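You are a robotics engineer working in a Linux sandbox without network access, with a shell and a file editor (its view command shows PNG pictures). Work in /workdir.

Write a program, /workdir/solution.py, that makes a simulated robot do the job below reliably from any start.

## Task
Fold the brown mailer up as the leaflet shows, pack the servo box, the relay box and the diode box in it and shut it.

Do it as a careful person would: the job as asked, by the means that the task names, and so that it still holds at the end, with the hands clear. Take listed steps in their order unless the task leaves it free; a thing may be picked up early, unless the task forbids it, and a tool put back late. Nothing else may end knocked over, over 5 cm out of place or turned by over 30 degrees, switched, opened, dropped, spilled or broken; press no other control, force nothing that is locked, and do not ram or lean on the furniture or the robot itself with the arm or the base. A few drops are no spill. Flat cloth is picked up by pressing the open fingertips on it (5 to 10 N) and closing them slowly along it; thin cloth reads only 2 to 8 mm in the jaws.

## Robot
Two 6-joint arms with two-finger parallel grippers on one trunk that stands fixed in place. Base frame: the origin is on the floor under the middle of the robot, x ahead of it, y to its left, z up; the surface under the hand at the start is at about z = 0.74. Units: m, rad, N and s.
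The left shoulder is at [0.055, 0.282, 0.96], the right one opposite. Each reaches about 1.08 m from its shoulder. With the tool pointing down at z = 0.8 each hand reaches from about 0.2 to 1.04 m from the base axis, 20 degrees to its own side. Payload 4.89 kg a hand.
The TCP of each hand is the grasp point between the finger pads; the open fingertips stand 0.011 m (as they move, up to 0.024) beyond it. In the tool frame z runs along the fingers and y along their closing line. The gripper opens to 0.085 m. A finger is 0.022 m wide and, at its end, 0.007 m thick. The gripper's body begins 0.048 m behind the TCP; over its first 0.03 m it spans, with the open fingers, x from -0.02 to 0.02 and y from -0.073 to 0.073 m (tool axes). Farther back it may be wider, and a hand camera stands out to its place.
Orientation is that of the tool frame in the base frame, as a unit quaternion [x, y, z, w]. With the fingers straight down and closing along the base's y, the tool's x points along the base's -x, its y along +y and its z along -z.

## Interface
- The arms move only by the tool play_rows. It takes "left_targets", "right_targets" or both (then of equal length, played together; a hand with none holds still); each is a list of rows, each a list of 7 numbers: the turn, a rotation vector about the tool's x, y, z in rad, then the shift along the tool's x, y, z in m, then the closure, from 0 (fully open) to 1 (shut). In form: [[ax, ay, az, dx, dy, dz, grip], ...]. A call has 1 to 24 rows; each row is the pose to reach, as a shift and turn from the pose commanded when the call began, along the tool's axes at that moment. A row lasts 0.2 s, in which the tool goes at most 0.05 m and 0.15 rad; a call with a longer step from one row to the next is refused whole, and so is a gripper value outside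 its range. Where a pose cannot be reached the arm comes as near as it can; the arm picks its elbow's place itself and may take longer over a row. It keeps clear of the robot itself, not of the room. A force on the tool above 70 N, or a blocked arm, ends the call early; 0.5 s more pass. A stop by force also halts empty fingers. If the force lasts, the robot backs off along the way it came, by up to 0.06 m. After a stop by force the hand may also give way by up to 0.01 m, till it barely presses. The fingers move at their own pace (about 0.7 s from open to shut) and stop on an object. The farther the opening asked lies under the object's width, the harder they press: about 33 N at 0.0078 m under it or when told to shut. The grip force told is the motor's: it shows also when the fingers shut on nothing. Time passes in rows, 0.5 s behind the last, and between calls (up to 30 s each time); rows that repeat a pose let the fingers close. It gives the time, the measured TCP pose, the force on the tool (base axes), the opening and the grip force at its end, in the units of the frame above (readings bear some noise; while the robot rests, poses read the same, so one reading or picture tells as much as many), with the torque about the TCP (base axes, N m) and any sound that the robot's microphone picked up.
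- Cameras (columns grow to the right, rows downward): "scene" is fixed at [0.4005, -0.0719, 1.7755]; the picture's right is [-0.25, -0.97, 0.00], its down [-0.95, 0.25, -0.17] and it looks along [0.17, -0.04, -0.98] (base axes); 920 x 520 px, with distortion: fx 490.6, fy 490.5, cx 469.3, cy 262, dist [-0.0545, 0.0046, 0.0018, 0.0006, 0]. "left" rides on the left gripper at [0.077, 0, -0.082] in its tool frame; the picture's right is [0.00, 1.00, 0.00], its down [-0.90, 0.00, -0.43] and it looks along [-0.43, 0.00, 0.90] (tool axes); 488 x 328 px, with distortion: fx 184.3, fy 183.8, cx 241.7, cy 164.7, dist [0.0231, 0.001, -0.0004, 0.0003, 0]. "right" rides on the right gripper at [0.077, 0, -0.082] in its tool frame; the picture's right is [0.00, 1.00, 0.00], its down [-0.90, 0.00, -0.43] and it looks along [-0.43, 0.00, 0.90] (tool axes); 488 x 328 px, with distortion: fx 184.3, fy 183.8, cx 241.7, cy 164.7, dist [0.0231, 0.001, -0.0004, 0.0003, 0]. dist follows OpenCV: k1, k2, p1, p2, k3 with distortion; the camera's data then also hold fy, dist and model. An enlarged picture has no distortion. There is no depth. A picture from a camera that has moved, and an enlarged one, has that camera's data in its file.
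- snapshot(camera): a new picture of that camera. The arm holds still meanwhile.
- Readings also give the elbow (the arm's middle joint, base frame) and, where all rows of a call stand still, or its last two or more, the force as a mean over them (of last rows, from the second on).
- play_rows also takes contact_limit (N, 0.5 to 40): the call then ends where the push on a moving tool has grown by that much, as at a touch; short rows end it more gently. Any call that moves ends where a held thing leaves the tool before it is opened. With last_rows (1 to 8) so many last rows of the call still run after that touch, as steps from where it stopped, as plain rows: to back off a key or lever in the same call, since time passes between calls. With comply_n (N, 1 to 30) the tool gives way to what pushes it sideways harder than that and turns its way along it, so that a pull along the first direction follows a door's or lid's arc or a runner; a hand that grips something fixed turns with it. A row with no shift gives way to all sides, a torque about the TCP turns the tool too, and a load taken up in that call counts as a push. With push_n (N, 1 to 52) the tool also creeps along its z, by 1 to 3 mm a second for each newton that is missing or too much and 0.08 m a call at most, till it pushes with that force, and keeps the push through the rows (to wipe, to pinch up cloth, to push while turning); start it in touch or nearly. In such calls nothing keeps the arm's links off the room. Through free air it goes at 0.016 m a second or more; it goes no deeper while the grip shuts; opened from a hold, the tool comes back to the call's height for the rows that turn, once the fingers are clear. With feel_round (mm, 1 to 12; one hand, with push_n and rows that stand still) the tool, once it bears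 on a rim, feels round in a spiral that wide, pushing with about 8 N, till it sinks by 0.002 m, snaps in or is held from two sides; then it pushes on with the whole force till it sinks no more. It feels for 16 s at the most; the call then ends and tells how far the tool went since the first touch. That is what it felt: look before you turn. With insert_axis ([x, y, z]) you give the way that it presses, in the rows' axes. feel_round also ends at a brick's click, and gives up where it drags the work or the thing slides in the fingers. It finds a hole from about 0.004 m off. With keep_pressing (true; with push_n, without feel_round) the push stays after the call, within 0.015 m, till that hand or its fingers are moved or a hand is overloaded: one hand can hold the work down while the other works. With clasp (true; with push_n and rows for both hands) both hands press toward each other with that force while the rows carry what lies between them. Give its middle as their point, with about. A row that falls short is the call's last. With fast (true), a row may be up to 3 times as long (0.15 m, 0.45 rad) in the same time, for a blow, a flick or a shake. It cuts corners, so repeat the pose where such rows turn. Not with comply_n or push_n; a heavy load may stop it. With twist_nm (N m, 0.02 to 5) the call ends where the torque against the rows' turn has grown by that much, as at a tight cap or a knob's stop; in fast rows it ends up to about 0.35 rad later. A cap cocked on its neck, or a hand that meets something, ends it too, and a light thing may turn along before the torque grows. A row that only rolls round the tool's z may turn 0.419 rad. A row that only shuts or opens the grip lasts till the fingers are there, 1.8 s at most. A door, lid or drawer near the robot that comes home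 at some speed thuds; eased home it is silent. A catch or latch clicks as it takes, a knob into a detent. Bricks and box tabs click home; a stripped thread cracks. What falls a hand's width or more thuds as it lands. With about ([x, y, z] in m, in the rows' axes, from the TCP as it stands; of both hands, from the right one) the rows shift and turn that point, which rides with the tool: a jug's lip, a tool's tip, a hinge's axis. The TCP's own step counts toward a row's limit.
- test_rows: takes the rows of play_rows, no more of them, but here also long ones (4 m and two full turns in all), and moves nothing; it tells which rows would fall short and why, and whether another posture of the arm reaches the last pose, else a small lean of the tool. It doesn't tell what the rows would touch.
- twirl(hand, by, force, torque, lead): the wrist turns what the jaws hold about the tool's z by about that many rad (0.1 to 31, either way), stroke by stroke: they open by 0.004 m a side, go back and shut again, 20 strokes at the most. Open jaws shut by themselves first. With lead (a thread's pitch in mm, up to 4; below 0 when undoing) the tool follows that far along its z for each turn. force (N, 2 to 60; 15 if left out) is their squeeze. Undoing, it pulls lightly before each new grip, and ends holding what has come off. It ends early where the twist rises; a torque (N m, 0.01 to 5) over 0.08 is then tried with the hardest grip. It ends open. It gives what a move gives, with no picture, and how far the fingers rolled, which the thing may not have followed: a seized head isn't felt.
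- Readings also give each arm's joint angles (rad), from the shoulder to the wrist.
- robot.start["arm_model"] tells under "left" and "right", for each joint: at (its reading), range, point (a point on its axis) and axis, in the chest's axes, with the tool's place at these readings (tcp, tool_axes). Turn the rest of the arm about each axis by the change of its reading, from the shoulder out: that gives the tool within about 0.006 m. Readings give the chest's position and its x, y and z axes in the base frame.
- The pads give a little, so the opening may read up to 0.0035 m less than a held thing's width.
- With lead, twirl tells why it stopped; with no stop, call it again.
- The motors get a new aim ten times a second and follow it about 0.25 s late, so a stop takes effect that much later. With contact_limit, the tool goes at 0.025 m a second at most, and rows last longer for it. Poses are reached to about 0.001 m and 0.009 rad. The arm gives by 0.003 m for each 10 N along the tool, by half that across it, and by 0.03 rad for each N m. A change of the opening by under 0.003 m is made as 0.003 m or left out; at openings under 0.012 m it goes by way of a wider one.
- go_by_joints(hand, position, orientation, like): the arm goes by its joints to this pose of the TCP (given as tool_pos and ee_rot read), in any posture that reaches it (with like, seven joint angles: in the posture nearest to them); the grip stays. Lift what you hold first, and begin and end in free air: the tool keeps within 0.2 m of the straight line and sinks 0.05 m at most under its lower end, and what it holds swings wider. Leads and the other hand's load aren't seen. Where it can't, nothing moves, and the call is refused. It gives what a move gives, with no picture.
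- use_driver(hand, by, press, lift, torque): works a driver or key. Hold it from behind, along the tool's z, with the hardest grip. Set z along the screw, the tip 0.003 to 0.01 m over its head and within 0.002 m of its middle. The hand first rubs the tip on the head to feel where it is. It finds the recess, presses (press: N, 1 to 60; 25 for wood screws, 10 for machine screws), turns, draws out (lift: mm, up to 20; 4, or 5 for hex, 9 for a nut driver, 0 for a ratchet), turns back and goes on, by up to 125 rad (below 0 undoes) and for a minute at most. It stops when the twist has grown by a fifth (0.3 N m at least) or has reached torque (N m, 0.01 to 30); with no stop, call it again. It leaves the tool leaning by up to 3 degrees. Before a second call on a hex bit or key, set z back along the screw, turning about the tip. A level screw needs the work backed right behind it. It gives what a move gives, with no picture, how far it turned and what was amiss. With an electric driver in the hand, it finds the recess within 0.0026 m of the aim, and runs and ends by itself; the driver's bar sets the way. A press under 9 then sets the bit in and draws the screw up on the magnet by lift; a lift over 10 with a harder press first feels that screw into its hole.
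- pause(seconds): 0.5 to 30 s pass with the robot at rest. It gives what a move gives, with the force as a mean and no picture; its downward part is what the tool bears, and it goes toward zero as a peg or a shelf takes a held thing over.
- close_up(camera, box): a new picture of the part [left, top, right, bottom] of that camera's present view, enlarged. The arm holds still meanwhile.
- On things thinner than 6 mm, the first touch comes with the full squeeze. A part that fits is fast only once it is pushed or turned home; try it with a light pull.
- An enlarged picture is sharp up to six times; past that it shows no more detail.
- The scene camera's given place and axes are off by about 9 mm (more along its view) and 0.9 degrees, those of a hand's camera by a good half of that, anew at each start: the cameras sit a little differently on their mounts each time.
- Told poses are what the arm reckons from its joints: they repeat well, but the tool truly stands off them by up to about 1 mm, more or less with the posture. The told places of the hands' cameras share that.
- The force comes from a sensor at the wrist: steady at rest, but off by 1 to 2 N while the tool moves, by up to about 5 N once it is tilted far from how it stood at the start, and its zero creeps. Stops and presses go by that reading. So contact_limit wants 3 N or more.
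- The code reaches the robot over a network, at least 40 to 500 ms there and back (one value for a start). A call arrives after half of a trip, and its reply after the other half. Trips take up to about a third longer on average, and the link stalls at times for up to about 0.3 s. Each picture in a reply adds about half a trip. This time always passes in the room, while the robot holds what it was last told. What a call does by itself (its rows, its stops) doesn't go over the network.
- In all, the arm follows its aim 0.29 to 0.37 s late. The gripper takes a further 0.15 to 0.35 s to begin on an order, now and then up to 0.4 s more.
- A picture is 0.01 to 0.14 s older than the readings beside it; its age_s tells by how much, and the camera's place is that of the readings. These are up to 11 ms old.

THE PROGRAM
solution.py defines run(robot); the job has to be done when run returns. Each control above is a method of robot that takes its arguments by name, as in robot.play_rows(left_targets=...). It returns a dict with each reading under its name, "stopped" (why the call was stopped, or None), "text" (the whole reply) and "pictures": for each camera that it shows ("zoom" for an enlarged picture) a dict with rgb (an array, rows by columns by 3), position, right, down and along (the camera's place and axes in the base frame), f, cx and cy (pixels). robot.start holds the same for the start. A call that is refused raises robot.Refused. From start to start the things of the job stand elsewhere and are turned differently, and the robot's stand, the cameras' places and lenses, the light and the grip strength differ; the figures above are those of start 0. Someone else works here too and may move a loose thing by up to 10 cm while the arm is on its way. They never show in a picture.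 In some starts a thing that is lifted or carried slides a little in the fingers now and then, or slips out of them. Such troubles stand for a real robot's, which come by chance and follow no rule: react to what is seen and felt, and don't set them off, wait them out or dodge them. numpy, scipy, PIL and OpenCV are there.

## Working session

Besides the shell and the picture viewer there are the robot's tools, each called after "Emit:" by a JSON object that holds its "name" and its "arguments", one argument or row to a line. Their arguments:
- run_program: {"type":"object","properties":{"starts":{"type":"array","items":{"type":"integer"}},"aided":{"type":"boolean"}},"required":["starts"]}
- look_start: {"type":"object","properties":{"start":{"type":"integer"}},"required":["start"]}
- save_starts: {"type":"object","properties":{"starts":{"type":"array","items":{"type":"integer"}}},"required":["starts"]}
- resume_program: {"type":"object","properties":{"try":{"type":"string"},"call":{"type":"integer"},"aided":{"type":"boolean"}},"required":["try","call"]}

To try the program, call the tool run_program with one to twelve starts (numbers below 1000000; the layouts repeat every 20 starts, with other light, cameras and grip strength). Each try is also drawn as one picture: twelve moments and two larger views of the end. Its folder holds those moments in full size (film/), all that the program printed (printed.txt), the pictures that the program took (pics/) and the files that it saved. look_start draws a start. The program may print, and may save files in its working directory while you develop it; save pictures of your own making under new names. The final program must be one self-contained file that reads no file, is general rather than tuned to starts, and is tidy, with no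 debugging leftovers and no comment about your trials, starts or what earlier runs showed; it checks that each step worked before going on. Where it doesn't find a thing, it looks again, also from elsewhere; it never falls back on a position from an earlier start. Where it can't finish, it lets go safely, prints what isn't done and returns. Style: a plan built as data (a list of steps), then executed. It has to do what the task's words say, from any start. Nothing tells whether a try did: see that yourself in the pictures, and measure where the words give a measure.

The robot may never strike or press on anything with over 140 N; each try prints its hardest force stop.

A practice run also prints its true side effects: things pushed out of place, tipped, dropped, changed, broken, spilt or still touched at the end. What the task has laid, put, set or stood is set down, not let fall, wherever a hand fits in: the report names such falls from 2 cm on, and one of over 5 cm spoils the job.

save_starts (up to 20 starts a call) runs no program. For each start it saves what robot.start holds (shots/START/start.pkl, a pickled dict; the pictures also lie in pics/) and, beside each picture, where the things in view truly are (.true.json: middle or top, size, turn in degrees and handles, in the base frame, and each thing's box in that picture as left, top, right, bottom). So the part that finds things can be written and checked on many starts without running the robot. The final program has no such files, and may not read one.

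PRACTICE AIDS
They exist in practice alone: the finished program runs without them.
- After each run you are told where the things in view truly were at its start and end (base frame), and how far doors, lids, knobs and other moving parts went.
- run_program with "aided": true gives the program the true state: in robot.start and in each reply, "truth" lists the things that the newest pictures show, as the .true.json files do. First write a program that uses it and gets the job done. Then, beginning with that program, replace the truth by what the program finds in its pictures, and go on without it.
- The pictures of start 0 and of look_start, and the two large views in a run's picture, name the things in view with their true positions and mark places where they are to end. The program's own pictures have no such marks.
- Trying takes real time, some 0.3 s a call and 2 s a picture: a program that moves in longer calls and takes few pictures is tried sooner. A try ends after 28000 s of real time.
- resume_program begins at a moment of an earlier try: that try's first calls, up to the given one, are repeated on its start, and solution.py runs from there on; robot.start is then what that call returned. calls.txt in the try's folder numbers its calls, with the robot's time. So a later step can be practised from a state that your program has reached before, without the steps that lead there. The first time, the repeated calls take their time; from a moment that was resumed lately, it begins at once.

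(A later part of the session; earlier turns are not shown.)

```bash
cd /workdir; cat src/c_eyes.py src/d_job.py
```

```text
# ---------------------------------------------------------------- pictures

CARD_COLOUR = (32, 10, 0.18)     # hue, its range, least saturation
BOX_COLOURS = {'servo box': (229, 12, 0.25), 'relay box': (-2, 15, 0.3), 'diode box': (49, 10, 0.3)}
BOX_SIZES = ((36, 62, 21), (21, 62, 36), (21, 36, 62))     # lying flat, on a side, on an end
CELL = 4.0
GRID = np.stack([*np.mgrid[80:1160:CELL, -800:660:CELL], np.full((270, 365), TABLE)], -1)
Box = namedtuple('Box', 'x y yaw size fit')


class View:
    """One picture with its camera; `mount` is the camera's turn (rad) and shift from its told place."""

    def __init__(self, camera, picture, mount):
        self.camera, self.mount = camera, mount
        self.place = np.array(picture['position']) * 1000
        self.axes = np.c_[picture['right'], picture['down'], picture['along']]
        self.focal = vec(picture['f'], picture.get('fy', picture['f']))
        self.centre = vec(picture['cx'], picture['cy'])
        self.distortion = picture.get('dist', np.zeros(5))
        rgb = picture['rgb'].astype(np.float32)
        grey = self.grey_of(rgb)
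        self.rgb = cv2.GaussianBlur(rgb, (0, 0), 0.7) / grey
        self.hue, self.saturation, _ = cv2.split(cv2.cvtColor(self.rgb, cv2.COLOR_RGB2HSV))
        self.brightness = self.rgb.mean(2)
        self.card = self.coloured(*CARD_COLOUR) - 1.0 * ((self.saturation < 0.16) & (self.brightness > 0.35))

    @staticmethod
    def grey_of(rgb):
        """The colour of the grey table, as this camera shows it."""
        pixels = rgb[::4, ::4].reshape(-1, 3) + 1
        pixels = pixels[pixels.mean(1) > 0.7 * np.median(pixels)]
        tint = pixels / pixels.mean(1, keepdims=True)
        grey = np.ones(3)
        for width in (0.2, 0.1, 0.05):
            near = np.abs(tint - grey).max(1) < width
            if near.any():
                grey, colour = np.median(tint[near], 0), np.median(pixels[near], 0)
        return (grey * colour.mean()).astype(np.float32)

    def coloured(self, hue, hue_range, saturation):
        return (abs(wrap(self.hue - hue)) < hue_range) & (self.saturation > saturation) & (self.brightness > 0.1)

    def covered(self, polygons):
        """The pixels that these base-frame polygons cover."""
        mask = np.zeros(self.hue.shape, np.uint8)
        for polygon in polygons:
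            cv2.fillPoly(mask, [np.round(self.project(polygon) * 16).astype(np.int32)], 1, shift=4)
        return mask

    def on_plane(self, pixel, height):
        ray = self.axes @ vec(*(pixel - self.centre) / self.focal, 1)
        return self.place + ray * (height - self.place[2]) / min(ray[2], -0.01)

    def project(self, points, mount=None):
        mount = self.mount if mount is None else mount
        local = ((points - self.place) @ self.axes - mount[3:]) @ cv2.Rodrigues(mount[:3])[0]
        depth = np.maximum(local[..., 2], 0.25 * np.linalg.norm(local[..., :2], axis=-1) + 1)
        x, y = local[..., 0] / depth, local[..., 1] / depth
        k1, k2, p1, p2, k3 = self.distortion
        r2 = np.minimum(x * x + y * y, 3)
        scale = 1 + r2 * (k1 + r2 * (k2 + r2 * k3))
        return np.stack([x * scale + 2 * p1 * x * y + p2 * (r2 + 2 * x * x),
                         y * scale + p1 * (r2 + 2 * y * y) + 2 * p2 * x * y], -1) * self.focal + self.centre


def sample(image, pixels):
    return cv2.remap(image.astype(np.float32), pixels.astype(np.float32), None, cv2.INTER_LINEAR)


def climb(score, start, steps, halvings):
    """Pattern search for the highest score; returns the place and the score."""
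    place, best = np.array(start, float), score(start)
    moves = np.diag(steps).astype(float)
    for _ in range(halvings + 1):
        better = True
        while better:
            better = False
            for move in (*moves, *-moves):
                value = score(place + move)
                if value > best:
                    place, best, better = place + move, value, True
        moves /= 2
    return place, best


# ---------------------------------------------------------------- finding the mailer

def agreement(views, state):
    """Card pixels less table pixels under the mailer's silhouette."""
    polygons = outlines(state)
    return sum(cv2.mean(view.card, mask)[0] * cv2.countNonZero(mask)
               for view in views for mask in [view.covered(polygons)])


def footprint(state):
    """The cells of the table's grid that the mailer covers."""
    mask = np.zeros(GRID.shape[:2], np.uint8)
    for polygon in outlines(state):
        cv2.fillPoly(mask, [np.round((polygon - GRID[0, 0])[:, 1::-1] / CELL).astype(np.int32)], 1)
    return mask


def blank_stencil(yaw):
    """The flat blank's footprint, with the middle of its floor at the stencil's middle."""
    return footprint(flat_blank(*GRID[75, 75, :2], yaw))[:151, :151]


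def search_blank(views):
    """Search the whole table for the flat blank; returns its state and how well it fits."""
    seen = np.array([sample(view.card, view.project(GRID)) for view in views])
    card = (seen.sum(0) / np.maximum(abs(seen).sum(0), 1)).astype(np.float32)
    best = None, -1
    for yaw in range(0, 360, 5):
        stencil = blank_stencil(yaw).astype(np.float32)
        rim = cv2.dilate(stencil, np.ones((11, 11))) - stencil
        match = cv2.filter2D(card, -1, stencil / stencil.sum() - rim / rim.sum(), borderType=cv2.BORDER_CONSTANT)
        cell = np.unravel_index(match.argmax(), match.shape)
        if match[cell] / 2 > best[1]:
            best = flat_blank(*GRID[cell][:2], wrap(yaw)), match[cell] / 2
    return best


def make_edge_points():
    """Points along each panel's outline, each with two neighbours: along the edge and on the card's face."""
    points = {}
    for name, panel in PANELS.items():
        triples = []
        for a, b in zip(panel.outline, np.roll(panel.outline, -1, 0)):
            count = int(np.linalg.norm(b - a) / 5)
            for i in range(count):
                point = a + (b - a) * (i + 0.5) / count
                triples.append([point, point + unit(b - a), point + Z * CARD / 2])
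        points[name] = np.array(triples)
    return points


EDGE_POINTS = make_edge_points()


def edge_points(state):
    return np.vstack([EDGE_POINTS[name] @ axes.T + shift for name, (axes, shift) in placements(state).items()])


def match_edges(view, state, reach):
    """Find the silhouette near the model's: the points used, their outward normals and where the edge lies."""
    point, ahead, face = view.project(edge_points(state)).swapaxes(0, 1)
    normal = (ahead - point)[:, ::-1] * (1, -1)
    normal /= np.linalg.norm(normal, axis=1, keepdims=True) + 1e-9

    def across(image, offsets):
        return sample(image, point[:, None] + normal[:, None] * np.reshape(offsets, (-1, 1)))

    before, after = across(view.covered(outlines(state)), (-3, 3)).T
    normal *= np.where(after > before, -1, 1)[:, None]
    thickness = abs(((face - point) * normal).sum(1))
    point = point + normal * thickness[:, None]
    offsets = np.arange(-reach - 3, reach + 4)
    step = ndimage.correlate1d(across(view.card, offsets), vec(1, 1, 1, 0, -1, -1, -1) / 3)[:, 3:-3]
    best = (step - 0.03 * abs(offsets[3:-3])).argmax(1)
    point = point + normal * (best - reach)[:, None]
    warmth = across(view.rgb[..., 0] - view.rgb[..., 2], np.arange(-3, 4))
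    inside, outside = warmth[:, :1], warmth[:, -1:]
    shift = np.clip((warmth - outside) / np.maximum(inside - outside, 0.02), 0, 1).sum(1) - 3.5
    used = (abs(before - after) > 0.9) & (step.max(1) > 1.4)
    return used, normal[used], (point + normal * (shift - thickness)[:, None])[used]


def fit_edges(views, state, spread, cameras=()):
    """Refine the entries of the state named in `spread`, and the mounts of `cameras`, on the silhouette.

    `spread` gives each entry's expected error. Returns the new state and how many edge points fit.
    """
    names = list(spread)
    mounts = {view.camera: view.mount for view in views}
    start = np.concatenate([[state[name] for name in names], np.zeros(6 * len(cameras) + 1)])
    prior = np.concatenate([list(spread.values()), np.tile([0.015] * 3 + [8] * 3, len(cameras)), [0.5]])
    values = np.concatenate([start[:len(names)], *(mounts[camera] for camera in cameras), [0]])

    def unpack(values):
        moved = dict(zip(cameras, values[len(names):-1].reshape(-1, 6)))
        return {**state, **dict(zip(names, values))}, {**mounts, **moved}

    def residuals(values):
        trial, trial_mounts = unpack(values)
        points = edge_points(trial)[:, 0]
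        return np.concatenate([((view.project(points[used], trial_mounts[view.camera]) - seen) * normal).sum(1)
                               + values[-1] for view, (used, normal, seen) in zip(views, matches)])

    for reach in (10, 10, 6, 4, 3):
        matches = [match_edges(view, unpack(values)[0], reach) for view in views]
        error = residuals(values)
        slope = np.array([residuals(values + move) - error for move in np.diag(prior) / 100]).T * 100
        move = np.zeros(len(values))
        for _ in range(4):
            weight = 0.3 / (1 + ((error + slope @ move) * 4 / reach) ** 2)
            move = -np.linalg.solve(slope.T * weight @ slope + np.eye(len(values)),
                                    slope.T @ (weight * error) + (values - start) / prior)
        values += move * prior
        for camera in cameras:
            mounts[camera][:] = unpack(values)[1][camera]
    return unpack(values)[0], int((abs(residuals(values)) < 1.5).sum())


def track(views, state, creases):
    """The mailer's state in these views, where only the named creases may have changed by much."""
    for name in creases:
        state = max(({**state, name: angle} for angle in range(-40, 125, 5)), key=lambda trial: agreement(views, trial))
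    return fit_edges(views, state, {**dict.fromkeys(STATE, 3), 'x': 8, 'y': 8, 'yaw': 2})[0]


# ---------------------------------------------------------------- finding boxes and free table

def box_corners(x, y, yaw, size, base=TABLE):
    corners = np.array([(a, b, c) for a in (-0.5, 0.5) for b in (-0.5, 0.5) for c in (0, 1)]) * size
    return corners @ turn(Z, yaw).T + (x, y, base)


def find_boxes(view, name, near, radius):
    """The things of this box's colour and shape within `radius` of `near`."""
    mask = cv2.morphologyEx(view.coloured(*BOX_COLOURS[name]).astype(np.uint8), cv2.MORPH_CLOSE, np.ones((3, 3)))
    mask = cv2.morphologyEx(mask, cv2.MORPH_OPEN, np.ones((2, 2)), anchor=(0, 0))
    found = []
    for contour in cv2.findContours(mask, cv2.RETR_EXTERNAL, cv2.CHAIN_APPROX_SIMPLE)[0]:
        hull = cv2.convexHull(contour).astype(np.float32)
        place = view.on_plane(hull.mean((0, 1)), TABLE + 15)[:2]
        if cv2.contourArea(hull) < 80 or np.linalg.norm(place - near) > radius:
            continue
        fits = []
        for size in BOX_SIZES:
            def overlap(where):
                model = cv2.convexHull(view.project(box_corners(*where, size)).astype(np.float32))
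                shared = cv2.intersectConvexConvex(model, hull)[0]
                return shared / (cv2.contourArea(model) + cv2.contourArea(hull) - shared)

            start = max(((*place, yaw) for yaw in range(0, 180, 15)), key=overlap)
            where, fit = climb(overlap, start, (8, 8, 8), 4)
            fits.append(Box(*where, size, fit - 0.04 * BOX_SIZES.index(size)))
        found.append(max(fits, key=lambda box: box.fit))
    return [box for box in found if box.fit > 0.75]


def free_table(views, state, boxes):
    """The cells of the grid that are bare table, or hold only the mailer or one of the boxes."""
    own = ndimage.binary_dilation(footprint(state), iterations=5)
    for box in boxes:
        own |= np.hypot(GRID[..., 0] - box.x, GRID[..., 1] - box.y) < 60
    free = own.copy()
    for view in views:
        shade = np.log(cv2.GaussianBlur(view.brightness, (0, 0), 1.2) + 0.05)
        plain = (np.hypot(*np.gradient(shade)) < 0.025) & (view.saturation < 0.2) & (view.brightness > 0.4)
        plain = ndimage.binary_opening((sample(plain, view.project(GRID)) > 0.9) | own, np.ones((5, 5)))
        free |= ndimage.binary_propagation(footprint(state) > 0, mask=plain)
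    return ndimage.binary_fill_holes(free)


# ---------------------------------------------------------------- the job

CAMERAS = ('scene', *HANDS)
Hold = namedtuple('Hold', 'tip lean camera opening force')
HOLDS = {     # for the right hand, just above the card; mirrored for the left
    'floor': Hold((-15, 25, 12), (35, 15), (0, -1), 0, 25),
    'back wall': Hold((5, 82, 11.5), (35, 10), (0, -1), 0, 20),
    'side flap': Hold((145, 0, 11.3), (30, 0), (1, 0), OPEN, 25),
    'side wall': Hold((91.5, -18, 65), (32, 0), (1, 0), 44, 30),
}


class Job:
    """The robot, and what is known of the table, the mailer and the boxes."""

    def __init__(self, robot):
        self.robot, self.arms = robot, Arms(robot)
        self.mounts = {camera: np.zeros(6) for camera in CAMERAS}
        self.overview = View('scene', robot.start['pictures']['scene'], self.mounts['scene'])
        self.state = self.room = self.work_place = None
        self.boxes, self.holds = {}, {}
        self.tabs_home = dict.fromkeys(HANDS, 0)

    @property
    def axes(self):
        return turn(Z, self.state['yaw'])

    @property
    def origin(self):
        return vec(self.state['x'], self.state['y'], TABLE)

    def at(self, tip, axes, opening=0.0):
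        """The pose with the fingertips at this place, given in the mailer's frame."""
        return Pose.of_tip(self.origin + self.axes @ tip, self.axes @ axes, opening)

    def touching(self, point, side, axes):
        """The pose in which the shut fingertips touch `point` from `side`."""
        toward = np.clip(side @ axes[:, :2] / 0.2, -1, 1)
        return self.at(point + axes[:, :2] @ (toward * (PAD_WIDTH / 2, PAD_THICKNESS)), axes)

    def tip(self, hand):
        return (self.arms.measured[hand].tip - self.origin) @ self.axes

    def force(self, hand):
        return self.arms.force[hand] @ self.axes

    def point(self, panel, x, y):
        """Where this point of the flat blank is now, in the mailer's frame."""
        axes, shift = placements(self.state)[panel]
        return (axes @ vec(x, y, CARD / 2) + shift - self.origin) @ self.axes

    def go(self, hand, path, **options):
        return self.arms.move({hand: path}, **options)

    def back_out(self, hand, height=60):
        self.go(hand, [self.arms.aim[hand].raised(height)], free=True)

    def stand_by(self, hand):
        """Bring the hand to where its camera sees the mailer between the open fingers."""
        s = SIDE[hand]
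        self.go(hand, [self.at((165 * s, -50, 170), leaning(20 * s, 0, (s, -1)), OPEN)], free=True)

    def is_holding(self, hand, where):
        """Whether the hand still presses where it did: a loaded fingertip creeps, and the mailer may be moved."""
        name, seat = self.holds.get(hand, (None, None))
        return (name == where and self.force(hand)[2] > HOLDS[where].force / 2
                and (abs(self.tip(hand) - seat) < (5, 5, 1.3)).all())

    def hold(self, hand, where):
        """Press the mailer down with this hand."""
        hold, mirror = HOLDS[where], vec(SIDE[hand], 1, 1)
        self.release(hand)
        axes = leaning(*hold.lean * mirror[:2], hold.camera * mirror[:2])
        self.go(hand, [self.at((hold.tip + lift) * mirror, axes, hold.opening)
                       for lift in (vec(25, 0, 60), vec(0, 0, 0))], free=True)
        self.go(hand, [self.arms.aim[hand]] * 4, push_n=hold.force, keep_pressing=True,
                insert_axis=(-Z @ self.arms.aim[hand].axes).tolist())
        self.holds[hand] = where, self.tip(hand)
        if self.force(hand)[2] < hold.force / 2 or abs(self.tip(hand)[2] - hold.tip[2] + 5) > 7:
            self.release(hand)
            raise Trouble(f'the {hand} hand did not find the {where}')

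    def release(self, hand):
        if self.holds.pop(hand, None):
            self.back_out(hand)

    def view(self, camera):
        return View(camera, self.robot.snapshot(camera=camera)['pictures'][camera], self.mounts[camera])

    def scene_detail(self):
        """The scene camera's view of the mailer and the table round it, enlarged."""
        corners = self.origin + self.axes @ BLANK_MIDDLE + vec(1, 1, 0) * np.array(list(product((-250, 250), repeat=3)))
        pixels = np.clip(self.overview.project(corners), 0, self.overview.hue.shape[::-1])
        box = [int(v) for v in (*pixels.min(0), *pixels.max(0))]
        return View('scene', self.robot.close_up(camera='scene', box=box)['pictures']['zoom'], self.mounts['scene'])

    def views(self):
        return [self.view(camera) for camera in CAMERAS]

    def look(self, expected=()):
        """Find the mailer's state anew; `expected` gives the angles that some creases should now have."""
        self.state = track([self.scene_detail(), *map(self.view, HANDS)], self.state, dict(expected))


# ---------------------------------------------------------------- making room

LOOKOUTS = ((400, 300, 1050), (600, 250, 1050), (400, 500, 1100))
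WORK_YAW = -90
BLANK_MIDDLE = vec(0, 55, 0)
EAR_EDGE = vec(134.5, 78, 0)


def look_out(job, place=LOOKOUTS[0]):
    """Raise both hands over the table and take a picture with each camera."""
    paths = {}
    for hand, aim in job.arms.aim.items():
        paths[hand] = [aim.raised(max(TABLE + 130 - aim.tcp[2], 0)), Pose(place * vec(1, -SIDE[hand], 1), DOWN, OPEN)]
    job.arms.move(paths, free=True)
    return job.views()


def find_blank(job):
    for place in LOOKOUTS:
        views = look_out(job, place)
        state, fit = search_blank(views)
        if fit > 0.55:
            job.state, edges = fit_edges(views[1:], state, {'x': 20, 'y': 20, 'yaw': 5})
            if edges > 100:
                return views
    raise Trouble('the flat mailer is not to be seen')


def find_box(job, name, views):
    """Note where the box lies; the hands' cameras count before the scene's."""
    found = [(box.fit - 0.1 * (view.camera == 'scene'), box) for view in views
             for box in find_boxes(view, name, job.origin[:2], 700)]
    if found:
        job.boxes[name] = max(found)[1]
    return bool(found)


def room_at(job, points):
    """How far the free table reaches round each point."""
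    cells = (np.reshape(points, (-1, np.shape(points)[-1]))[:, :2] - GRID[0, 0, :2]) / CELL
    return ndimage.map_coordinates(job.room, cells.T, order=1)


def survey(job):
    """Find the things, and choose where to fold: lid away from the robot, with free table all round."""
    views = find_blank(job)
    missing = [name for name in BOX_COLOURS if not find_box(job, name, views)]
    for place in LOOKOUTS[1:]:
        if missing:
            more = look_out(job, place)
            missing = [name for name in missing if not find_box(job, name, more)]
    if missing:
        raise Trouble(f'the {missing[0]} is not to be seen')
    job.room = ndimage.distance_transform_edt(free_table(views, job.state, job.boxes.values())) * CELL
    outline = edge_points(flat_blank(0, 0, WORK_YAW))[::4, 0, :2]
    job.work_place = max((vec(x, y) for x in range(380, 560, 5) for y in range(-140, 80, 10)),
                         key=lambda place: min(room_at(job, outline + place).min(), 45)
                         - 0.15 * np.linalg.norm((place - (450, 0)) * (1, 0.5)))


def at_work_place(job):
    return bool(np.linalg.norm(job.origin[:2] - job.work_place) < 20 and abs(wrap(job.state['yaw'] - WORK_YAW)) < 5)


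def move_blank(job):
    """Clasp the flat blank by its back ears and carry it toward the work place, just clear of the table."""
    askew = wrap(job.state['yaw'] - WORK_YAW)
    facing = 1 if abs(askew) < 88 else -1
    swing = (0 if facing > 0 else 80 * np.sign(askew)) - askew
    start = job.origin + job.axes @ BLANK_MIDDLE
    goal = vec(*job.work_place, TABLE) + turn(Z, WORK_YAW) @ BLANK_MIDDLE
    level = dict.fromkeys(HANDS, 0)

    def steer(stations, **options):
        """Each station gives the fingers' gap to the ears, their height, the blank's middle and its swing."""
        paths = {hand: [] for hand in HANDS}
        for hand, (gap, height, middle, angle) in product(HANDS, stations):
            s, axes = facing * SIDE[hand], turn(Z, job.state['yaw'] + angle)
            arm = (EAR_EDGE + (PAD_THICKNESS + gap, 0, height + level[hand])) * (s, 1, 1) - BLANK_MIDDLE
            paths[hand].append(Pose.of_tip(middle + axes @ arm, axes @ leaning(-3 * s, 0, (0, -facing))))
        job.arms.move(paths, **options)

    steer([(7, 120, start, 0), (7, 6, start, 0)], free=True)
    steer([(7, -1, start, 0)], step=3)
    level.update({hand: job.tip(hand)[2] for hand in HANDS})
    if max(level.values()) > 2:
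        raise Trouble('a finger came down on the card')
    steer([(5, 0, start, 0), (-3.5, 0, start, 0), (-3.5, 5, start, 0)], step=5)
    steer([(-3.5, 5, goal, 0)] + [(-3.5, 5, goal, angle) for angle in np.linspace(0, swing, 2 + int(abs(swing) / 8))],
          step=18)
    steer([(-3.5, 1, goal, swing), (8, 3, goal, swing)], step=5)
    steer([(8, 80, goal, swing)], free=True)


def calibrate(job):
    """Learn how the cameras sit on their mounts, from several views of the flat blank."""
    views, axes, middle = [], turn(Z, WORK_YAW), job.origin + job.axes @ BLANK_MIDDLE
    middle[0] = np.clip(middle[0], 460, 580)
    for tip, lean, camera in (((150, -15, 220), 10, (0, -1)), ((140, 15, 120), 20, (1, 0)),
                              ((165, -105, 170), 20, (1, -1))):
        job.arms.move({hand: [Pose.of_tip(middle + axes @ (tip * vec(s, 1, 1)),
                                          axes @ leaning(lean * s, 0, camera * vec(s, 1)), OPEN)]
                       for hand, s in SIDE.items()}, free=True)
        views += [job.view(hand) for hand in HANDS]
    views.append(job.view('scene'))
    job.state, edges = fit_edges(views, job.state, {'x': 20, 'y': 20, 'yaw': 5}, CAMERAS)
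    if edges < 500:
        raise Trouble('the mailer does not match its pictures')


# ---------------------------------------------------------------- handling the boxes

ARM_BASES = {'left': vec(60, 420), 'right': vec(60, -420)}
REACH = 340, 885
GRIP_HEIGHT = 8
Slot = namedtuple('Slot', 'x y grip_offset')
SLOTS = {'servo box': Slot(-47, 13.5, 0), 'relay box': Slot(47, 13.5, 0), 'diode box': Slot(0, -6, 24)}


def within_reach(hand, pose):
    """The pose, drawn in or pushed out to where the arm gets to."""
    out = vec(*pose.tcp[:2] - ARM_BASES[hand], 0)
    return pose.shifted(unit(out) * np.clip(np.linalg.norm(out), REACH[0] - 30, REACH[1] + 20) - out)


def grip_pose(box, offset=0):
    """Across the box's width, `offset` from its middle toward the hand's camera."""
    axes = turn(Z, wrap(box.yaw - 90, 180)) @ DOWN
    return Pose.of_tip(vec(box.x, box.y, TABLE + GRIP_HEIGHT) + axes[:, 0] * offset, axes, box.size[0])


def hover(job, name, height):
    """Look at the box from `height` above its top, and from farther off if it isn't there; returns the hand used."""
    box = job.boxes[name]
    place = vec(box.x, box.y)
    distance = {hand: np.linalg.norm(place - ARM_BASES[hand]) for hand in HANDS}
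    hand = 'right' if job.holds or distance['right'] < max(REACH[1], distance['left']) else 'left'
    aside = Pose(vec(380, 520 * SIDE[hand], 1050), DOWN, OPEN)
    if not job.holds and np.linalg.norm(job.arms.aim[OTHER[hand]].tcp - aside.tcp) > 20:
        job.go(OTHER[hand], [job.arms.aim[OTHER[hand]].raised(50), aside], free=True)
    job.go(hand, [grip_pose(box).raised(box.size[2] + height).opened(OPEN)], free=True)
    if see_box(job, hand, name):
        return hand
    for shift in ((-40, 0), (-100, -80), (-100, 80)):
        lookout = within_reach(hand, Pose(vec(*place + shift, TABLE + 270), DOWN, OPEN))
        job.go(hand, [job.arms.aim[hand].raised(50), lookout], free=True)
        if find_box(job, name, [job.view('scene'), job.view(hand)]):
            return hand
    raise Trouble(f'the {name} is not to be seen')


def see_box(job, hand, name):
    found = find_boxes(job.view(hand), name, job.boxes[name][:2], 200)
    if found:
        job.boxes[name] = max(found, key=lambda box: box.fit)
    return bool(found)


def pick_up(job, name, offset=0):
    """Close in on the box, looking on the way, and grip it; returns the hand and the pose of its grip."""
    near = False
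    for _ in range(8):
        expected = job.boxes[name]
        hand = hover(job, name, 20 if near else 90)
        box = job.boxes[name]
        stayed = np.hypot(box.x - expected.x, box.y - expected.y) < (8 if near else 40)
        if near and stayed:
            break
        near = stayed
    else:
        raise Trouble(f'the {name} keeps moving')
    width = box.size[0]
    grip = grip_pose(box, offset).opened(width + 24)
    job.go(hand, [grip.raised(box.size[2])])
    if job.go(hand, [grip], contact_limit=10):
        raise Trouble(f'the fingers came down on the {name}')
    grip = grip.opened(width - 8)
    job.go(hand, [grip])
    if abs(job.arms.measured[hand].opening - width) > 5:
        raise Trouble(f'the fingers missed the {name}')
    return hand, grip


def carry(job, hand, name, path):
    """Carry the box along the path and set it down gently at its end."""
    end, box = path[-1], job.boxes[name]
    try:
        job.go(hand, [*path[:-1], end.raised(10)], step=30, carrying=True)
        if job.arms.measured[hand].opening < end.opening + 2:
            raise Trouble(f'the {name} slipped out of the fingers')
        job.go(hand, [end.raised(-1.5)], carrying=True, contact_limit=6)
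    finally:
        x, y, _ = job.arms.measured[hand].tcp
        job.boxes[name] = box._replace(x=x, y=y, yaw=90)
    job.go(hand, [job.arms.aim[hand].opened(box.size[0] + 7)])


def clearance(job, name, places):
    """How clear each place is of the mailer, where it lies and where it will be folded, and of the other boxes."""
    places = np.atleast_2d(places)
    near = [cdist(places, edge_points(job.state)[::3, 0, :2]).min(1) - 75, job.work_place[1] - 340 - places[:, 1]]
    near += [cdist(places, [box[:2]])[:, 0] - 95 for other, box in job.boxes.items() if other != name]
    return np.min(near, 0)


def set_aside(job, name):
    """Set the box down on free table to the right of the work place, or as near to there as the hand reaches."""
    hand, grip = pick_up(job, name)
    places = GRID[::2, ::2, :2].reshape(-1, 2)
    reach = cdist(places, [ARM_BASES[hand], ARM_BASES['right']])
    places = places[(reach.min(1) > REACH[0]) & (reach.max(1) < REACH[1])]
    merit = (5 * np.minimum(room_at(job, places), 60) + 5 * np.minimum(clearance(job, name, places), 15)
             - np.linalg.norm(places - job.work_place - (20, -380), axis=1))
    end = Pose(vec(*places[merit.argmax()], grip.tcp[2]), DOWN, grip.opening)
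    way = [within_reach(hand, grip.toward(end, part).raised(32)) for part in np.linspace(0, 1, 5)]
    carry(job, hand, name, [*way, end])
    job.back_out(hand)


def is_aside(job, name):
    hover(job, name, 90)
    return bool(clearance(job, name, job.boxes[name][:2]) > -20)


def pack(job, name):
    """Set the box down in the tray, then nudge it to its side: the hand is too wide to get there."""
    slot, hand, axes = SLOTS[name], 'right', leaning()
    _, grip = pick_up(job, name, slot.grip_offset)
    width, _, height = job.boxes[name].size
    entry, y = np.clip(slot.x, -19, 26), slot.y - slot.grip_offset

    def over(x, y, z):
        return job.at((x, y, z + GRIP_HEIGHT), axes, width).opened(grip.opening)

    above, ahead = WALL_TOP + 12, min(y, 0)
    carry(job, hand, name, [grip.raised(32), over(190, ahead, 32), over(150, ahead, above), over(entry, ahead, above),
                            over(entry, y, 30), over(entry, y, CARD)])
    job.back_out(hand, height + 5)
    if slot.x:
        s, reach, low = np.sign(slot.x), width / 2 + 14.5, CARD + height - 10
        start, end = entry - s * (reach + 4), slot.x - s * reach
        job.go(hand, [job.at((start, y, low + 20), axes)] * 3, step=15)
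        job.go(hand, [job.at((start, y, low), axes)], contact_limit=8)
        job.go(hand, [job.at((end, y, low), axes), job.at((end - 3 * s, y, low), axes)], step=8)
    job.go(hand, [job.at((0, -15, 60), axes, job.arms.aim[hand].opening), job.at((0, -15, 100), axes, 40)], free=True)


def is_packed(job, name):
    job.go('right', [job.at((10, -15, 120), leaning(), OPEN)], free=True)
    inside = [box for box in find_boxes(job.view('right'), name, job.origin[:2], 90)
              if (abs((vec(box.x, box.y, TABLE) - job.origin) @ job.axes) < (62, 35, 1)).all()]
    job.stand_by('right')
    return bool(inside)
```

```bash
cd /workdir; cat src/e_folds.py
```

```text
# ---------------------------------------------------------------- folding

def swung(hinge, outward, angle, radius, up=Z):
    """The point on the outer face of a panel folded by `angle`, at `radius` from its hinge."""
    return (hinge + (outward * cos(angle) + up * sin(angle)) * radius
            + outer_normal(outward, angle, up) * CARD / 2)


def outer_normal(outward, angle, up=Z):
    return outward * sin(angle) - up * cos(angle)


def lift_by_edge(job, hand, hinge, outward, length, axes, preload, arc):
    """Press a fingertip against the edge of a flat panel and carry the edge up by friction.

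    `arc` lists angles, each with how much farther the finger presses in there. Returns the table's height as felt.
    """
    def at(angle, radius, lift):
        return job.touching(swung(hinge, outward, angle, radius) + Z * lift, outward, axes)

    job.go(hand, [at(0, length + 8, 80), at(0, length + 8, 5)], free=True)
    idle = job.force(hand)
    for depth in (1, 2.2, 3.4):
        job.go(hand, [at(0, length + 8, -depth)], step=4)
        bearing = (job.force(hand) - idle)[2]
        if bearing > 1.5:
            break
    table, radius = (job.arms.measured[hand].tip - at(0, length, 0).tip)[2], length - preload / 2
    for _ in range(3):
        job.go(hand, [at(0, radius, 0.35 * (bearing - 1) - depth)], step=4)
        force = job.force(hand) - idle
        lacking = preload - (force @ outward - 0.5 * max(force[2], 0))
        if lacking < 1:
            break
        radius -= np.clip(0.6 * lacking, 0.8, 3)
    angles, deeper = np.transpose(arc)
    job.go(hand, [at(angle, radius - np.interp(angle, angles, deeper), table)
                  for angle in np.linspace(0, angles[-1], 14)[1:]], step=7)
    return table


def sink(job, hand, pose_at, height, limit=40):
    """Lower the fingers until they truly are at `height`, or push with `limit`; the arm gives under load."""
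    aim = job.tip(hand)[2]
    for _ in range(6):
        now, force = job.tip(hand)[2], np.linalg.norm(job.force(hand))
        if now < height + 1 or force > limit:
            break
        aim -= min(1.4 * (now - height), 0.3 * (limit - force) + 2, 12)
        job.go(hand, [pose_at(max(height, now - 12), aim)], step=3)


def raise_front_wall(job, hand):
    def at(angle, radius, x):
        return job.touching(swung(vec(x, -54, CARD / 2), -Y, angle, radius), -Y, leaning())

    lift_by_edge(job, hand, vec(25, -54, CARD / 2), -Y, 57.3, leaning(0, 3), 10, ((0, 0), (10, 1.5), (40, 2), (65, -0.5)))
    job.go(hand, [at(78, 51, 25), at(90, 49, 30), at(105, 48, 38), at(120, 48, 46)], step=8)
    job.go(hand, [at(90, 48, 46), at(60, 50, 46), at(45, 70, 46), at(45, 70, 46).raised(50)], step=20, free=True)


def break_back_crease(job, hand):
    """Hinge the floor up by its front wall while the back wall is held flat, then lay the floor down again."""
    def at(angle, opening=0, y=0):
        fold = vec(0, 54, CARD / 2) + turn(X, -angle) @ vec(40, y - 108, 0)
        tilt = turn(X, -0.55 * angle)
        return job.at(fold + tilt @ vec(0, 0, 34), tilt @ leaning(camera=(1, 0)), opening)

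    job.go(hand, [at(0, 70, -8).raised(60), at(0, 70, -8)], free=True)
    job.go(hand, [at(0, 50, -4), at(0, 30), at(0, 30), at(0), at(0), at(0)])
    job.go(hand, [at(angle) for angle in (9, 18, 27, 36, 45, 55, 55, 46, 37, 28)], step=13)
    job.release(OTHER[hand])
    job.go(OTHER[hand], [job.at((-170, 0, 110), leaning(-30, 0, (-1, 0)), OPEN)], free=True)
    job.go(hand, [at(angle) for angle in (20, 10, 1)], step=15)
    job.look({'back wall': 18, 'front wall': 90})
    job.hold(OTHER[hand], 'side flap')
    job.go(hand, [job.arms.aim[hand].opened(70)])
    job.back_out(hand, 80)


def swing_back_wall(job, hand):
    """Swing the back wall far over, with the lid as a lever."""
    def at(angle, radius, below=0):
        return job.touching(swung(vec(-20, 54, CARD / 2), Y, angle, radius) - Z * below, Y, leaning())

    _, y, z = job.point('tuck flap', 0, 267.8)
    rest = np.degrees(np.arctan2(z, y - 54))
    job.go(hand, [job.at((120, 120, 220), leaning()), at(rest + 25, 235), at(rest, 228), at(rest, 228, 24)], free=True)
    job.go(hand, [at(rest, 212, 20)], step=8)
    job.go(hand, [at(angle, 212, 20) for angle in np.linspace(rest, max(rest, 50), 6)]
           + [at(angle, 212, 25) for angle in range(60, 91, 10) if angle > rest]
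           + [at(angle, 187) for angle in range(100, 141, 10)], step=25)
    job.go(hand, [at(angle, 187) for angle in range(130, 69, -10)]
           + [at(60, 200), at(60, 250), job.at((160, 80, 250), leaning())], step=35, free=True)


def overfold_back_wall(job, hand):
    """Reach behind the lid and press the back wall down toward the floor."""
    def axes(lean, roll):
        return turn(vec(-sin(65), cos(65), 0), lean) @ leaning(camera=(cos(roll), sin(roll)))

    def at(angle, x, lean, roll=-80, radius=46):
        return job.touching(swung(vec(x, 54, CARD / 2), Y, angle, radius), outer_normal(Y, angle), axes(lean, roll))

    job.go(hand, [job.at((200, 110, 170), axes(35, -80)), job.at((140, 140, 70), axes(58, -80)), at(50, 66, 58)],
           free=True)
    job.go(hand, [at(70, 66, 58), at(80, 64, 55), at(90, 62, 52), at(100, 58, 46, -82), at(110, 54, 40, -85),
                  at(122, 47, 30, -88, 48), at(135, 40, 20, -90, 50)], step=10)
    sink(job, hand, lambda height, aim: job.at((36, 18 + height / 4, aim), axes(20, -90)), 17)
    job.go(hand, [at(135, 45, 20, -90), at(110, 55, 40, -85), at(90, 62, 52), at(65, 66, 58),
                  job.at((150, 110, 80), axes(50, -80)), job.at((200, 60, 130), leaning(20, 10))], step=20, free=True)


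def push_front_wall(job, hand, angles):
    """Get behind the front wall and fold it through these angles; returns the way back."""
    s = SIDE[hand]

    def at(angle, radius):
        return job.touching(swung(vec(30 * s, -54, CARD / 2), -Y, angle, radius), -Y, leaning(0, -15))

    job.go(hand, [job.at((30 * s, -120, 90), leaning()), job.at((30 * s, -120, 32), leaning())], free=True)
    path = [job.at((30 * s, -100, 32), leaning())]
    path += [at(angle, np.interp(angle, (95, 135), (48, 53))) for angle in angles]
    job.go(hand, path, step=10)
    return path[:0:-1] + [at(70, 55), at(70, 55).raised(50)]


def overfold_front_wall(job, hand):
    way_back = push_front_wall(job, hand, (80, 95, 110, 125, 135))
    sink(job, hand, lambda height, aim: job.at((30, -9 - 0.35 * height, aim), leaning(0, -15)), 16, limit=34)
    job.go(hand, way_back, step=20, free=True)


EAR_SWEEPS = {     # the ear's angle; the fingertip's radius, the hand's lean outward and backward, the tip's height
    'back': ((-65, 40, 45, 8, 18), (-37, 40, 45, 5, 18), (0, 38, 48, 0, 16), (45, 38, 45, -5, 14),
             (90, 38, 38, -15, 14), (120, 40, 30, -22, 15), (170, 42, 28, -24, 15)),
    'front': ((-65, 38, 0, 0, 30), (-30, 38, 10, 0, 28), (0, 38, 25, 0, 22), (45, 38, 35, 0, 15),
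              (90, 30, 40, 0, 13), (120, 32, 40, -3, 13), (170, 42, 42, 8, 14)),
}


def fold_ear(job, hand, wall):
    s, back = SIDE[hand], 1 if wall == 'back' else -1
    angles, *columns = np.transpose(EAR_SWEEPS[wall])

    def at(angle):
        radius, outward, backward, height = (np.interp(angle, angles, column) for column in columns)
        pose = job.touching(swung(vec(85 * s, 54 * back, height), X * s, angle, radius, -Y * back),
                            outer_normal(X * s, angle, -Y * back), leaning(outward * s, backward))
        return pose.raised(TABLE + height - pose.tip[2])

    start, end = at(-65), at(70)
    if wall == 'back':
        job.go(hand, [job.at((200 * s, -20, 120), leaning(20 * s)), job.at((200 * s, 110, 80), leaning(45 * s, 8)),
                      start.shifted(job.axes @ vec(45 * s, 25, 15)), start], free=True)
    else:
        job.go(hand, [start.raised(60), start], free=True)
    job.go(hand, [at(angle) for angle in (*range(-45, 91, 15), 105, 121, 137, 153, 168, 168)], step=11)
    job.go(hand, [at(135), at(110), at(90), end, end.shifted(job.axes @ vec(50 * s, 0, 45))], step=20, free=True)


def square_walls(job, hand):
    """Folding the ears opens the front and back walls a little: push them upright again."""
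    s = SIDE[hand]

    def behind_lid(angle, radius=190):
        return job.touching(swung(vec(20 * s, 54, CARD / 2), Y, angle, radius), Y, leaning())

    way_in = [job.at((160 * s, 60, 250), leaning()), behind_lid(62, 200).raised(60)]
    job.go(hand, [*way_in, behind_lid(62, 200)], free=True)
    job.go(hand, [behind_lid(angle) for angle in (80, 90, 102, 102)], step=15)
    job.go(hand, [behind_lid(75), *way_in[::-1], job.at((150 * s, -70, 150), leaning())], free=True)
    job.go(hand, push_front_wall(job, hand, (75, 90, 100, 100)), step=20, free=True)


SIDE_GRIP_Y = -6


def raise_side_flap(job, hand):
    """Carry the side flap up by its edge and roll it over the ears.

    The very corner of a fingertip soon slips off the edge, so a first small lift makes room for a lower hold.
    """
    s = SIDE[hand]
    outward, hinge, upright = X * s, vec(88 * s, SIDE_GRIP_Y, CARD / 2), leaning(-4 * s, 0, (s, 0))

    def at(angle, radius, below=0):
        return job.touching(swung(hinge, outward, angle, radius) - Z * below, outward, upright)

    def sweep(angles):
        return [at(angle, np.interp(angle, (5, 20, 65), (119, 117.5, 116)), np.interp(angle, (40, 65), (5, 0)))
                for angle in angles]

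    def behind(x, z, roll=0):
        return job.at((s * x, SIDE_GRIP_Y, z), leaning(0, -8, (s * cos(roll), -sin(roll))))

    if job.point(f'{hand} inner wall', 209 * s, 0)[2] < 25:
        table = lift_by_edge(job, hand, hinge, outward, 122, upright, 5.5, ((0, 0), (8, 1), (20, 1)))
        job.go(hand, [at(14, 120), at(9, 123), at(7, 130), at(0, 130, -table - 0.5)], step=8)
        idle = job.force(hand)
        job.go(hand, [at(0, 119, -table - 0.5), *sweep(range(5, 26, 5))], step=6)
        if (job.force(hand) - idle) @ outward < 1:
            raise Trouble('the side flap slipped off the finger')
    else:
        job.go(hand, [at(5, 135).raised(120), at(5, 135), *sweep((5, 15, 25))], step=25)
    job.go(hand, sweep(range(30, 66, 5)), step=8)
    job.go(hand, [behind(125, 108), behind(105, 108), behind(85, 105), behind(68, 94, 30), behind(56, 78, 70),
                  behind(49, 66, 90)], step=8)


def roll_side_wall(job, hand):
    """Roll the side flap in, and squeeze and press it until both its tabs click into the floor."""
    s = SIDE[hand]

    def astride(x, z, opening, lean=8):
        """The inner fingertip at (x, z), the outer one beyond the wall."""
        return job.at((s * (x + opening / 2 * cos(lean)), SIDE_GRIP_Y, z + opening / 2 * sin(lean)),
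                      leaning(-lean * s, -8), opening)

    if job.point(f'{hand} inner wall', 209 * s, 0) @ X * s > 88:
        raise_side_flap(job, hand)
        job.go(hand, [astride(49, 66, 15, 0), astride(49, 66, 30, 0), astride(50, 66, 45, 0)], step=5)
    else:
        job.go(hand, [astride(50, 120, 45, 0), astride(50, 66, 45, 0)], free=True)
    job.go(hand, [astride(50, 45, 45, 0), astride(51, 30, 45, 0), astride(51, 30, 45, 0), astride(58, 27, 38, 4)],
           step=5)
    for x in (80, 81, 79, 82):
        heard = job.arms.clicks
        job.go(hand, [astride(66, 26, 31), astride(73, 25, 24), astride(77, 25, 19), astride(77, 25, 19)], step=5)
        for height, opening in ((24, 15), (22, 10), (13, 10)):
            job.go(hand, [astride(x, height, opening)] * 2, step=5)
        job.go(hand, [astride(71, 22, 31)] * 4)
        job.tabs_home[hand] += job.arms.clicks - heard
        if job.tabs_home[hand] >= 2:
            break
    job.go(hand, [astride(71, 100, 31, 0)], free=True)


def up_lid(angle):
    """Along a panel that has swung forward by `angle` from upright."""
    return vec(0, -sin(angle), cos(angle))


def lid_angle(job):
    return job.state['back wall'] + job.state['lid'] - 90


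def break_tuck_flap(job, hand):
    """Pinch the tuck flap and bend it forward while the lid leans back."""
    s = SIDE[hand]

    def at(lid, flap, opening=0, beyond=20):
        fold = LID_HINGE + X * 20 * s + LID_DEPTH * up_lid(lid)
        pinch = job.at(fold + beyond * up_lid(flap), turn(X, flap) @ leaning(camera=(s, 0)))
        return pinch.opened(opening)

    start = vec(0, job.state['tuck flap']) + lid_angle(job)
    bent, rest = vec(-55, 50), vec(-24, 28)
    job.go(hand, [job.at((150 * s, 0, 260), leaning(camera=(s, 0)), 60), at(*start, 60, 80), at(*start, 60)], free=True)
    job.go(hand, [at(*start, 20)] + [at(*start)] * 3)
    job.go(hand, [at(*angles) for angles in (*np.linspace(start, bent, 9), *np.linspace(bent, rest, 5))], step=15)
    job.go(hand, [at(*rest, 60)] * 4 + [at(*rest, 60, 80), job.at((150 * s, 0, 240), leaning(camera=(s, 0)), 60)],
           free=True)


def fold_wing(job, hand):
    """Pinch the wing and turn it, sweep it on against the lid, and squeeze the fold."""
    outward, up, front = X * SIDE[hand], up_lid(lid_angle(job)), up_lid(lid_angle(job) + 90)
    crease, axes = LID_HINGE + outward * 77, tool_axes(-up - outward, outward - up)

    def pinching(angle, opening, away=0):
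        swing = turn(np.cross(outward, front), angle)
        return job.at(crease + up * 62 + swing @ (outward * 30 - axes[:, 2] * away), swing @ axes).opened(opening)

    def astride(out, ahead, opening, away=0):
        """The front finger `ahead` of the lid, and `out` beyond the crease."""
        tip = crease + outward * out + up * 75 + front * (ahead - opening / 2)
        return job.at(tip + axes @ vec(PAD_WIDTH / 2, 0, -away), axes, opening)

    set_angle = max(job.state[hand + ' wing'], 0)
    if set_angle < 40:
        job.go(hand, [pinching(set_angle, 50, 110), pinching(set_angle, 50)], free=True)
        job.go(hand, [pinching(set_angle, 0)] * 4)
        job.go(hand, [pinching(angle, 0) for angle in (*np.linspace(set_angle, 110, 12), 110, 100, 90, 80, 70, 60)])
        job.go(hand, [pinching(60, 25)] * 3 + [pinching(60, 25, 50)], step=20)
    job.go(hand, [astride(70, 15, 40, 10), astride(45, 15, 40)], step=20, free=True)
    job.go(hand, [astride(24, 21, 42), astride(12, 27, 44), astride(1.4, 30, 44), astride(1.4, 30, 44)], step=5)
    job.go(hand, [astride(-15, 27, 35), astride(-23, 18, 22), astride(-25, 10, 14), astride(-25, 10, 14)], step=4)
    job.go(hand, [astride(-25, CARD / 2, 0)] * 4)
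    job.go(hand, [astride(-25, 16, 30)] * 3 + [astride(-25, 35, 50)] + [astride(-25, 60, 75)] * 3
           + [astride(-25, 60, 75, 90)], step=12, free=True)


def shut_lid(job, hand):
    """Push the lid over with one finger, curl the tuck flap in with the other, and press the lid home."""
    s = SIDE[hand]

    def on_lid(lid, inset):
        return LID_HINGE + X * 10 * s + (LID_DEPTH - inset) * up_lid(lid) + CARD / 2 * up_lid(lid - 90)

    def pushing(lid, inset, lean, opening):
        return job.at(on_lid(lid, inset) + up_lid(lean + 90) * opening / 2, turn(X, lean) @ leaning(camera=(s, 0)),
                      opening)

    def curling(lid, flap, lean, reach):
        on_flap = (LID_HINGE + X * 10 * s + LID_DEPTH * up_lid(lid) + reach * up_lid(lid + flap)
                   + CARD / 2 * up_lid(lid + flap - 90))
        inset = (on_lid(lid, 0) - on_flap) @ up_lid(lean) / cos(lid - lean)
        return pushing(lid, inset, lean, np.linalg.norm(on_flap - on_lid(lid, inset)))

    start = lid_angle(job) - 11
    behind = pushing(start, 12, -15, OPEN)
    job.go(hand, [job.at((120 * s, 70, 260), leaning(10 * s, 10, (s, 0)), OPEN), behind.raised(90), behind], free=True)
    job.go(hand, [pushing(lid, 12, -15, OPEN) for lid in np.linspace(start, 55, 10)], step=10)
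    job.go(hand, [pushing(55, 12, -10, 42)] * 2, step=5)
    job.go(hand, [curling(55, 55, -5, 30), curling(55, 70, 0, 30), curling(55, 85, 6, 30), curling(55, 100, 12, 28),
                  curling(55, 112, 15, 26), curling(55, 112, 15, 26)], step=4)
    job.go(hand, [curling(60, 112, 17, 25), curling(65, 112, 20, 25), curling(72, 106, 22, 24)], step=4)
    home = pushing(90, 30, 0, 70)
    job.go(hand, [pushing(72, 30, 0, 60)] * 2 + [pushing(80, 30, 0, 65), home, home.raised(-2)], step=5)
    job.back_out(hand, 80)
```

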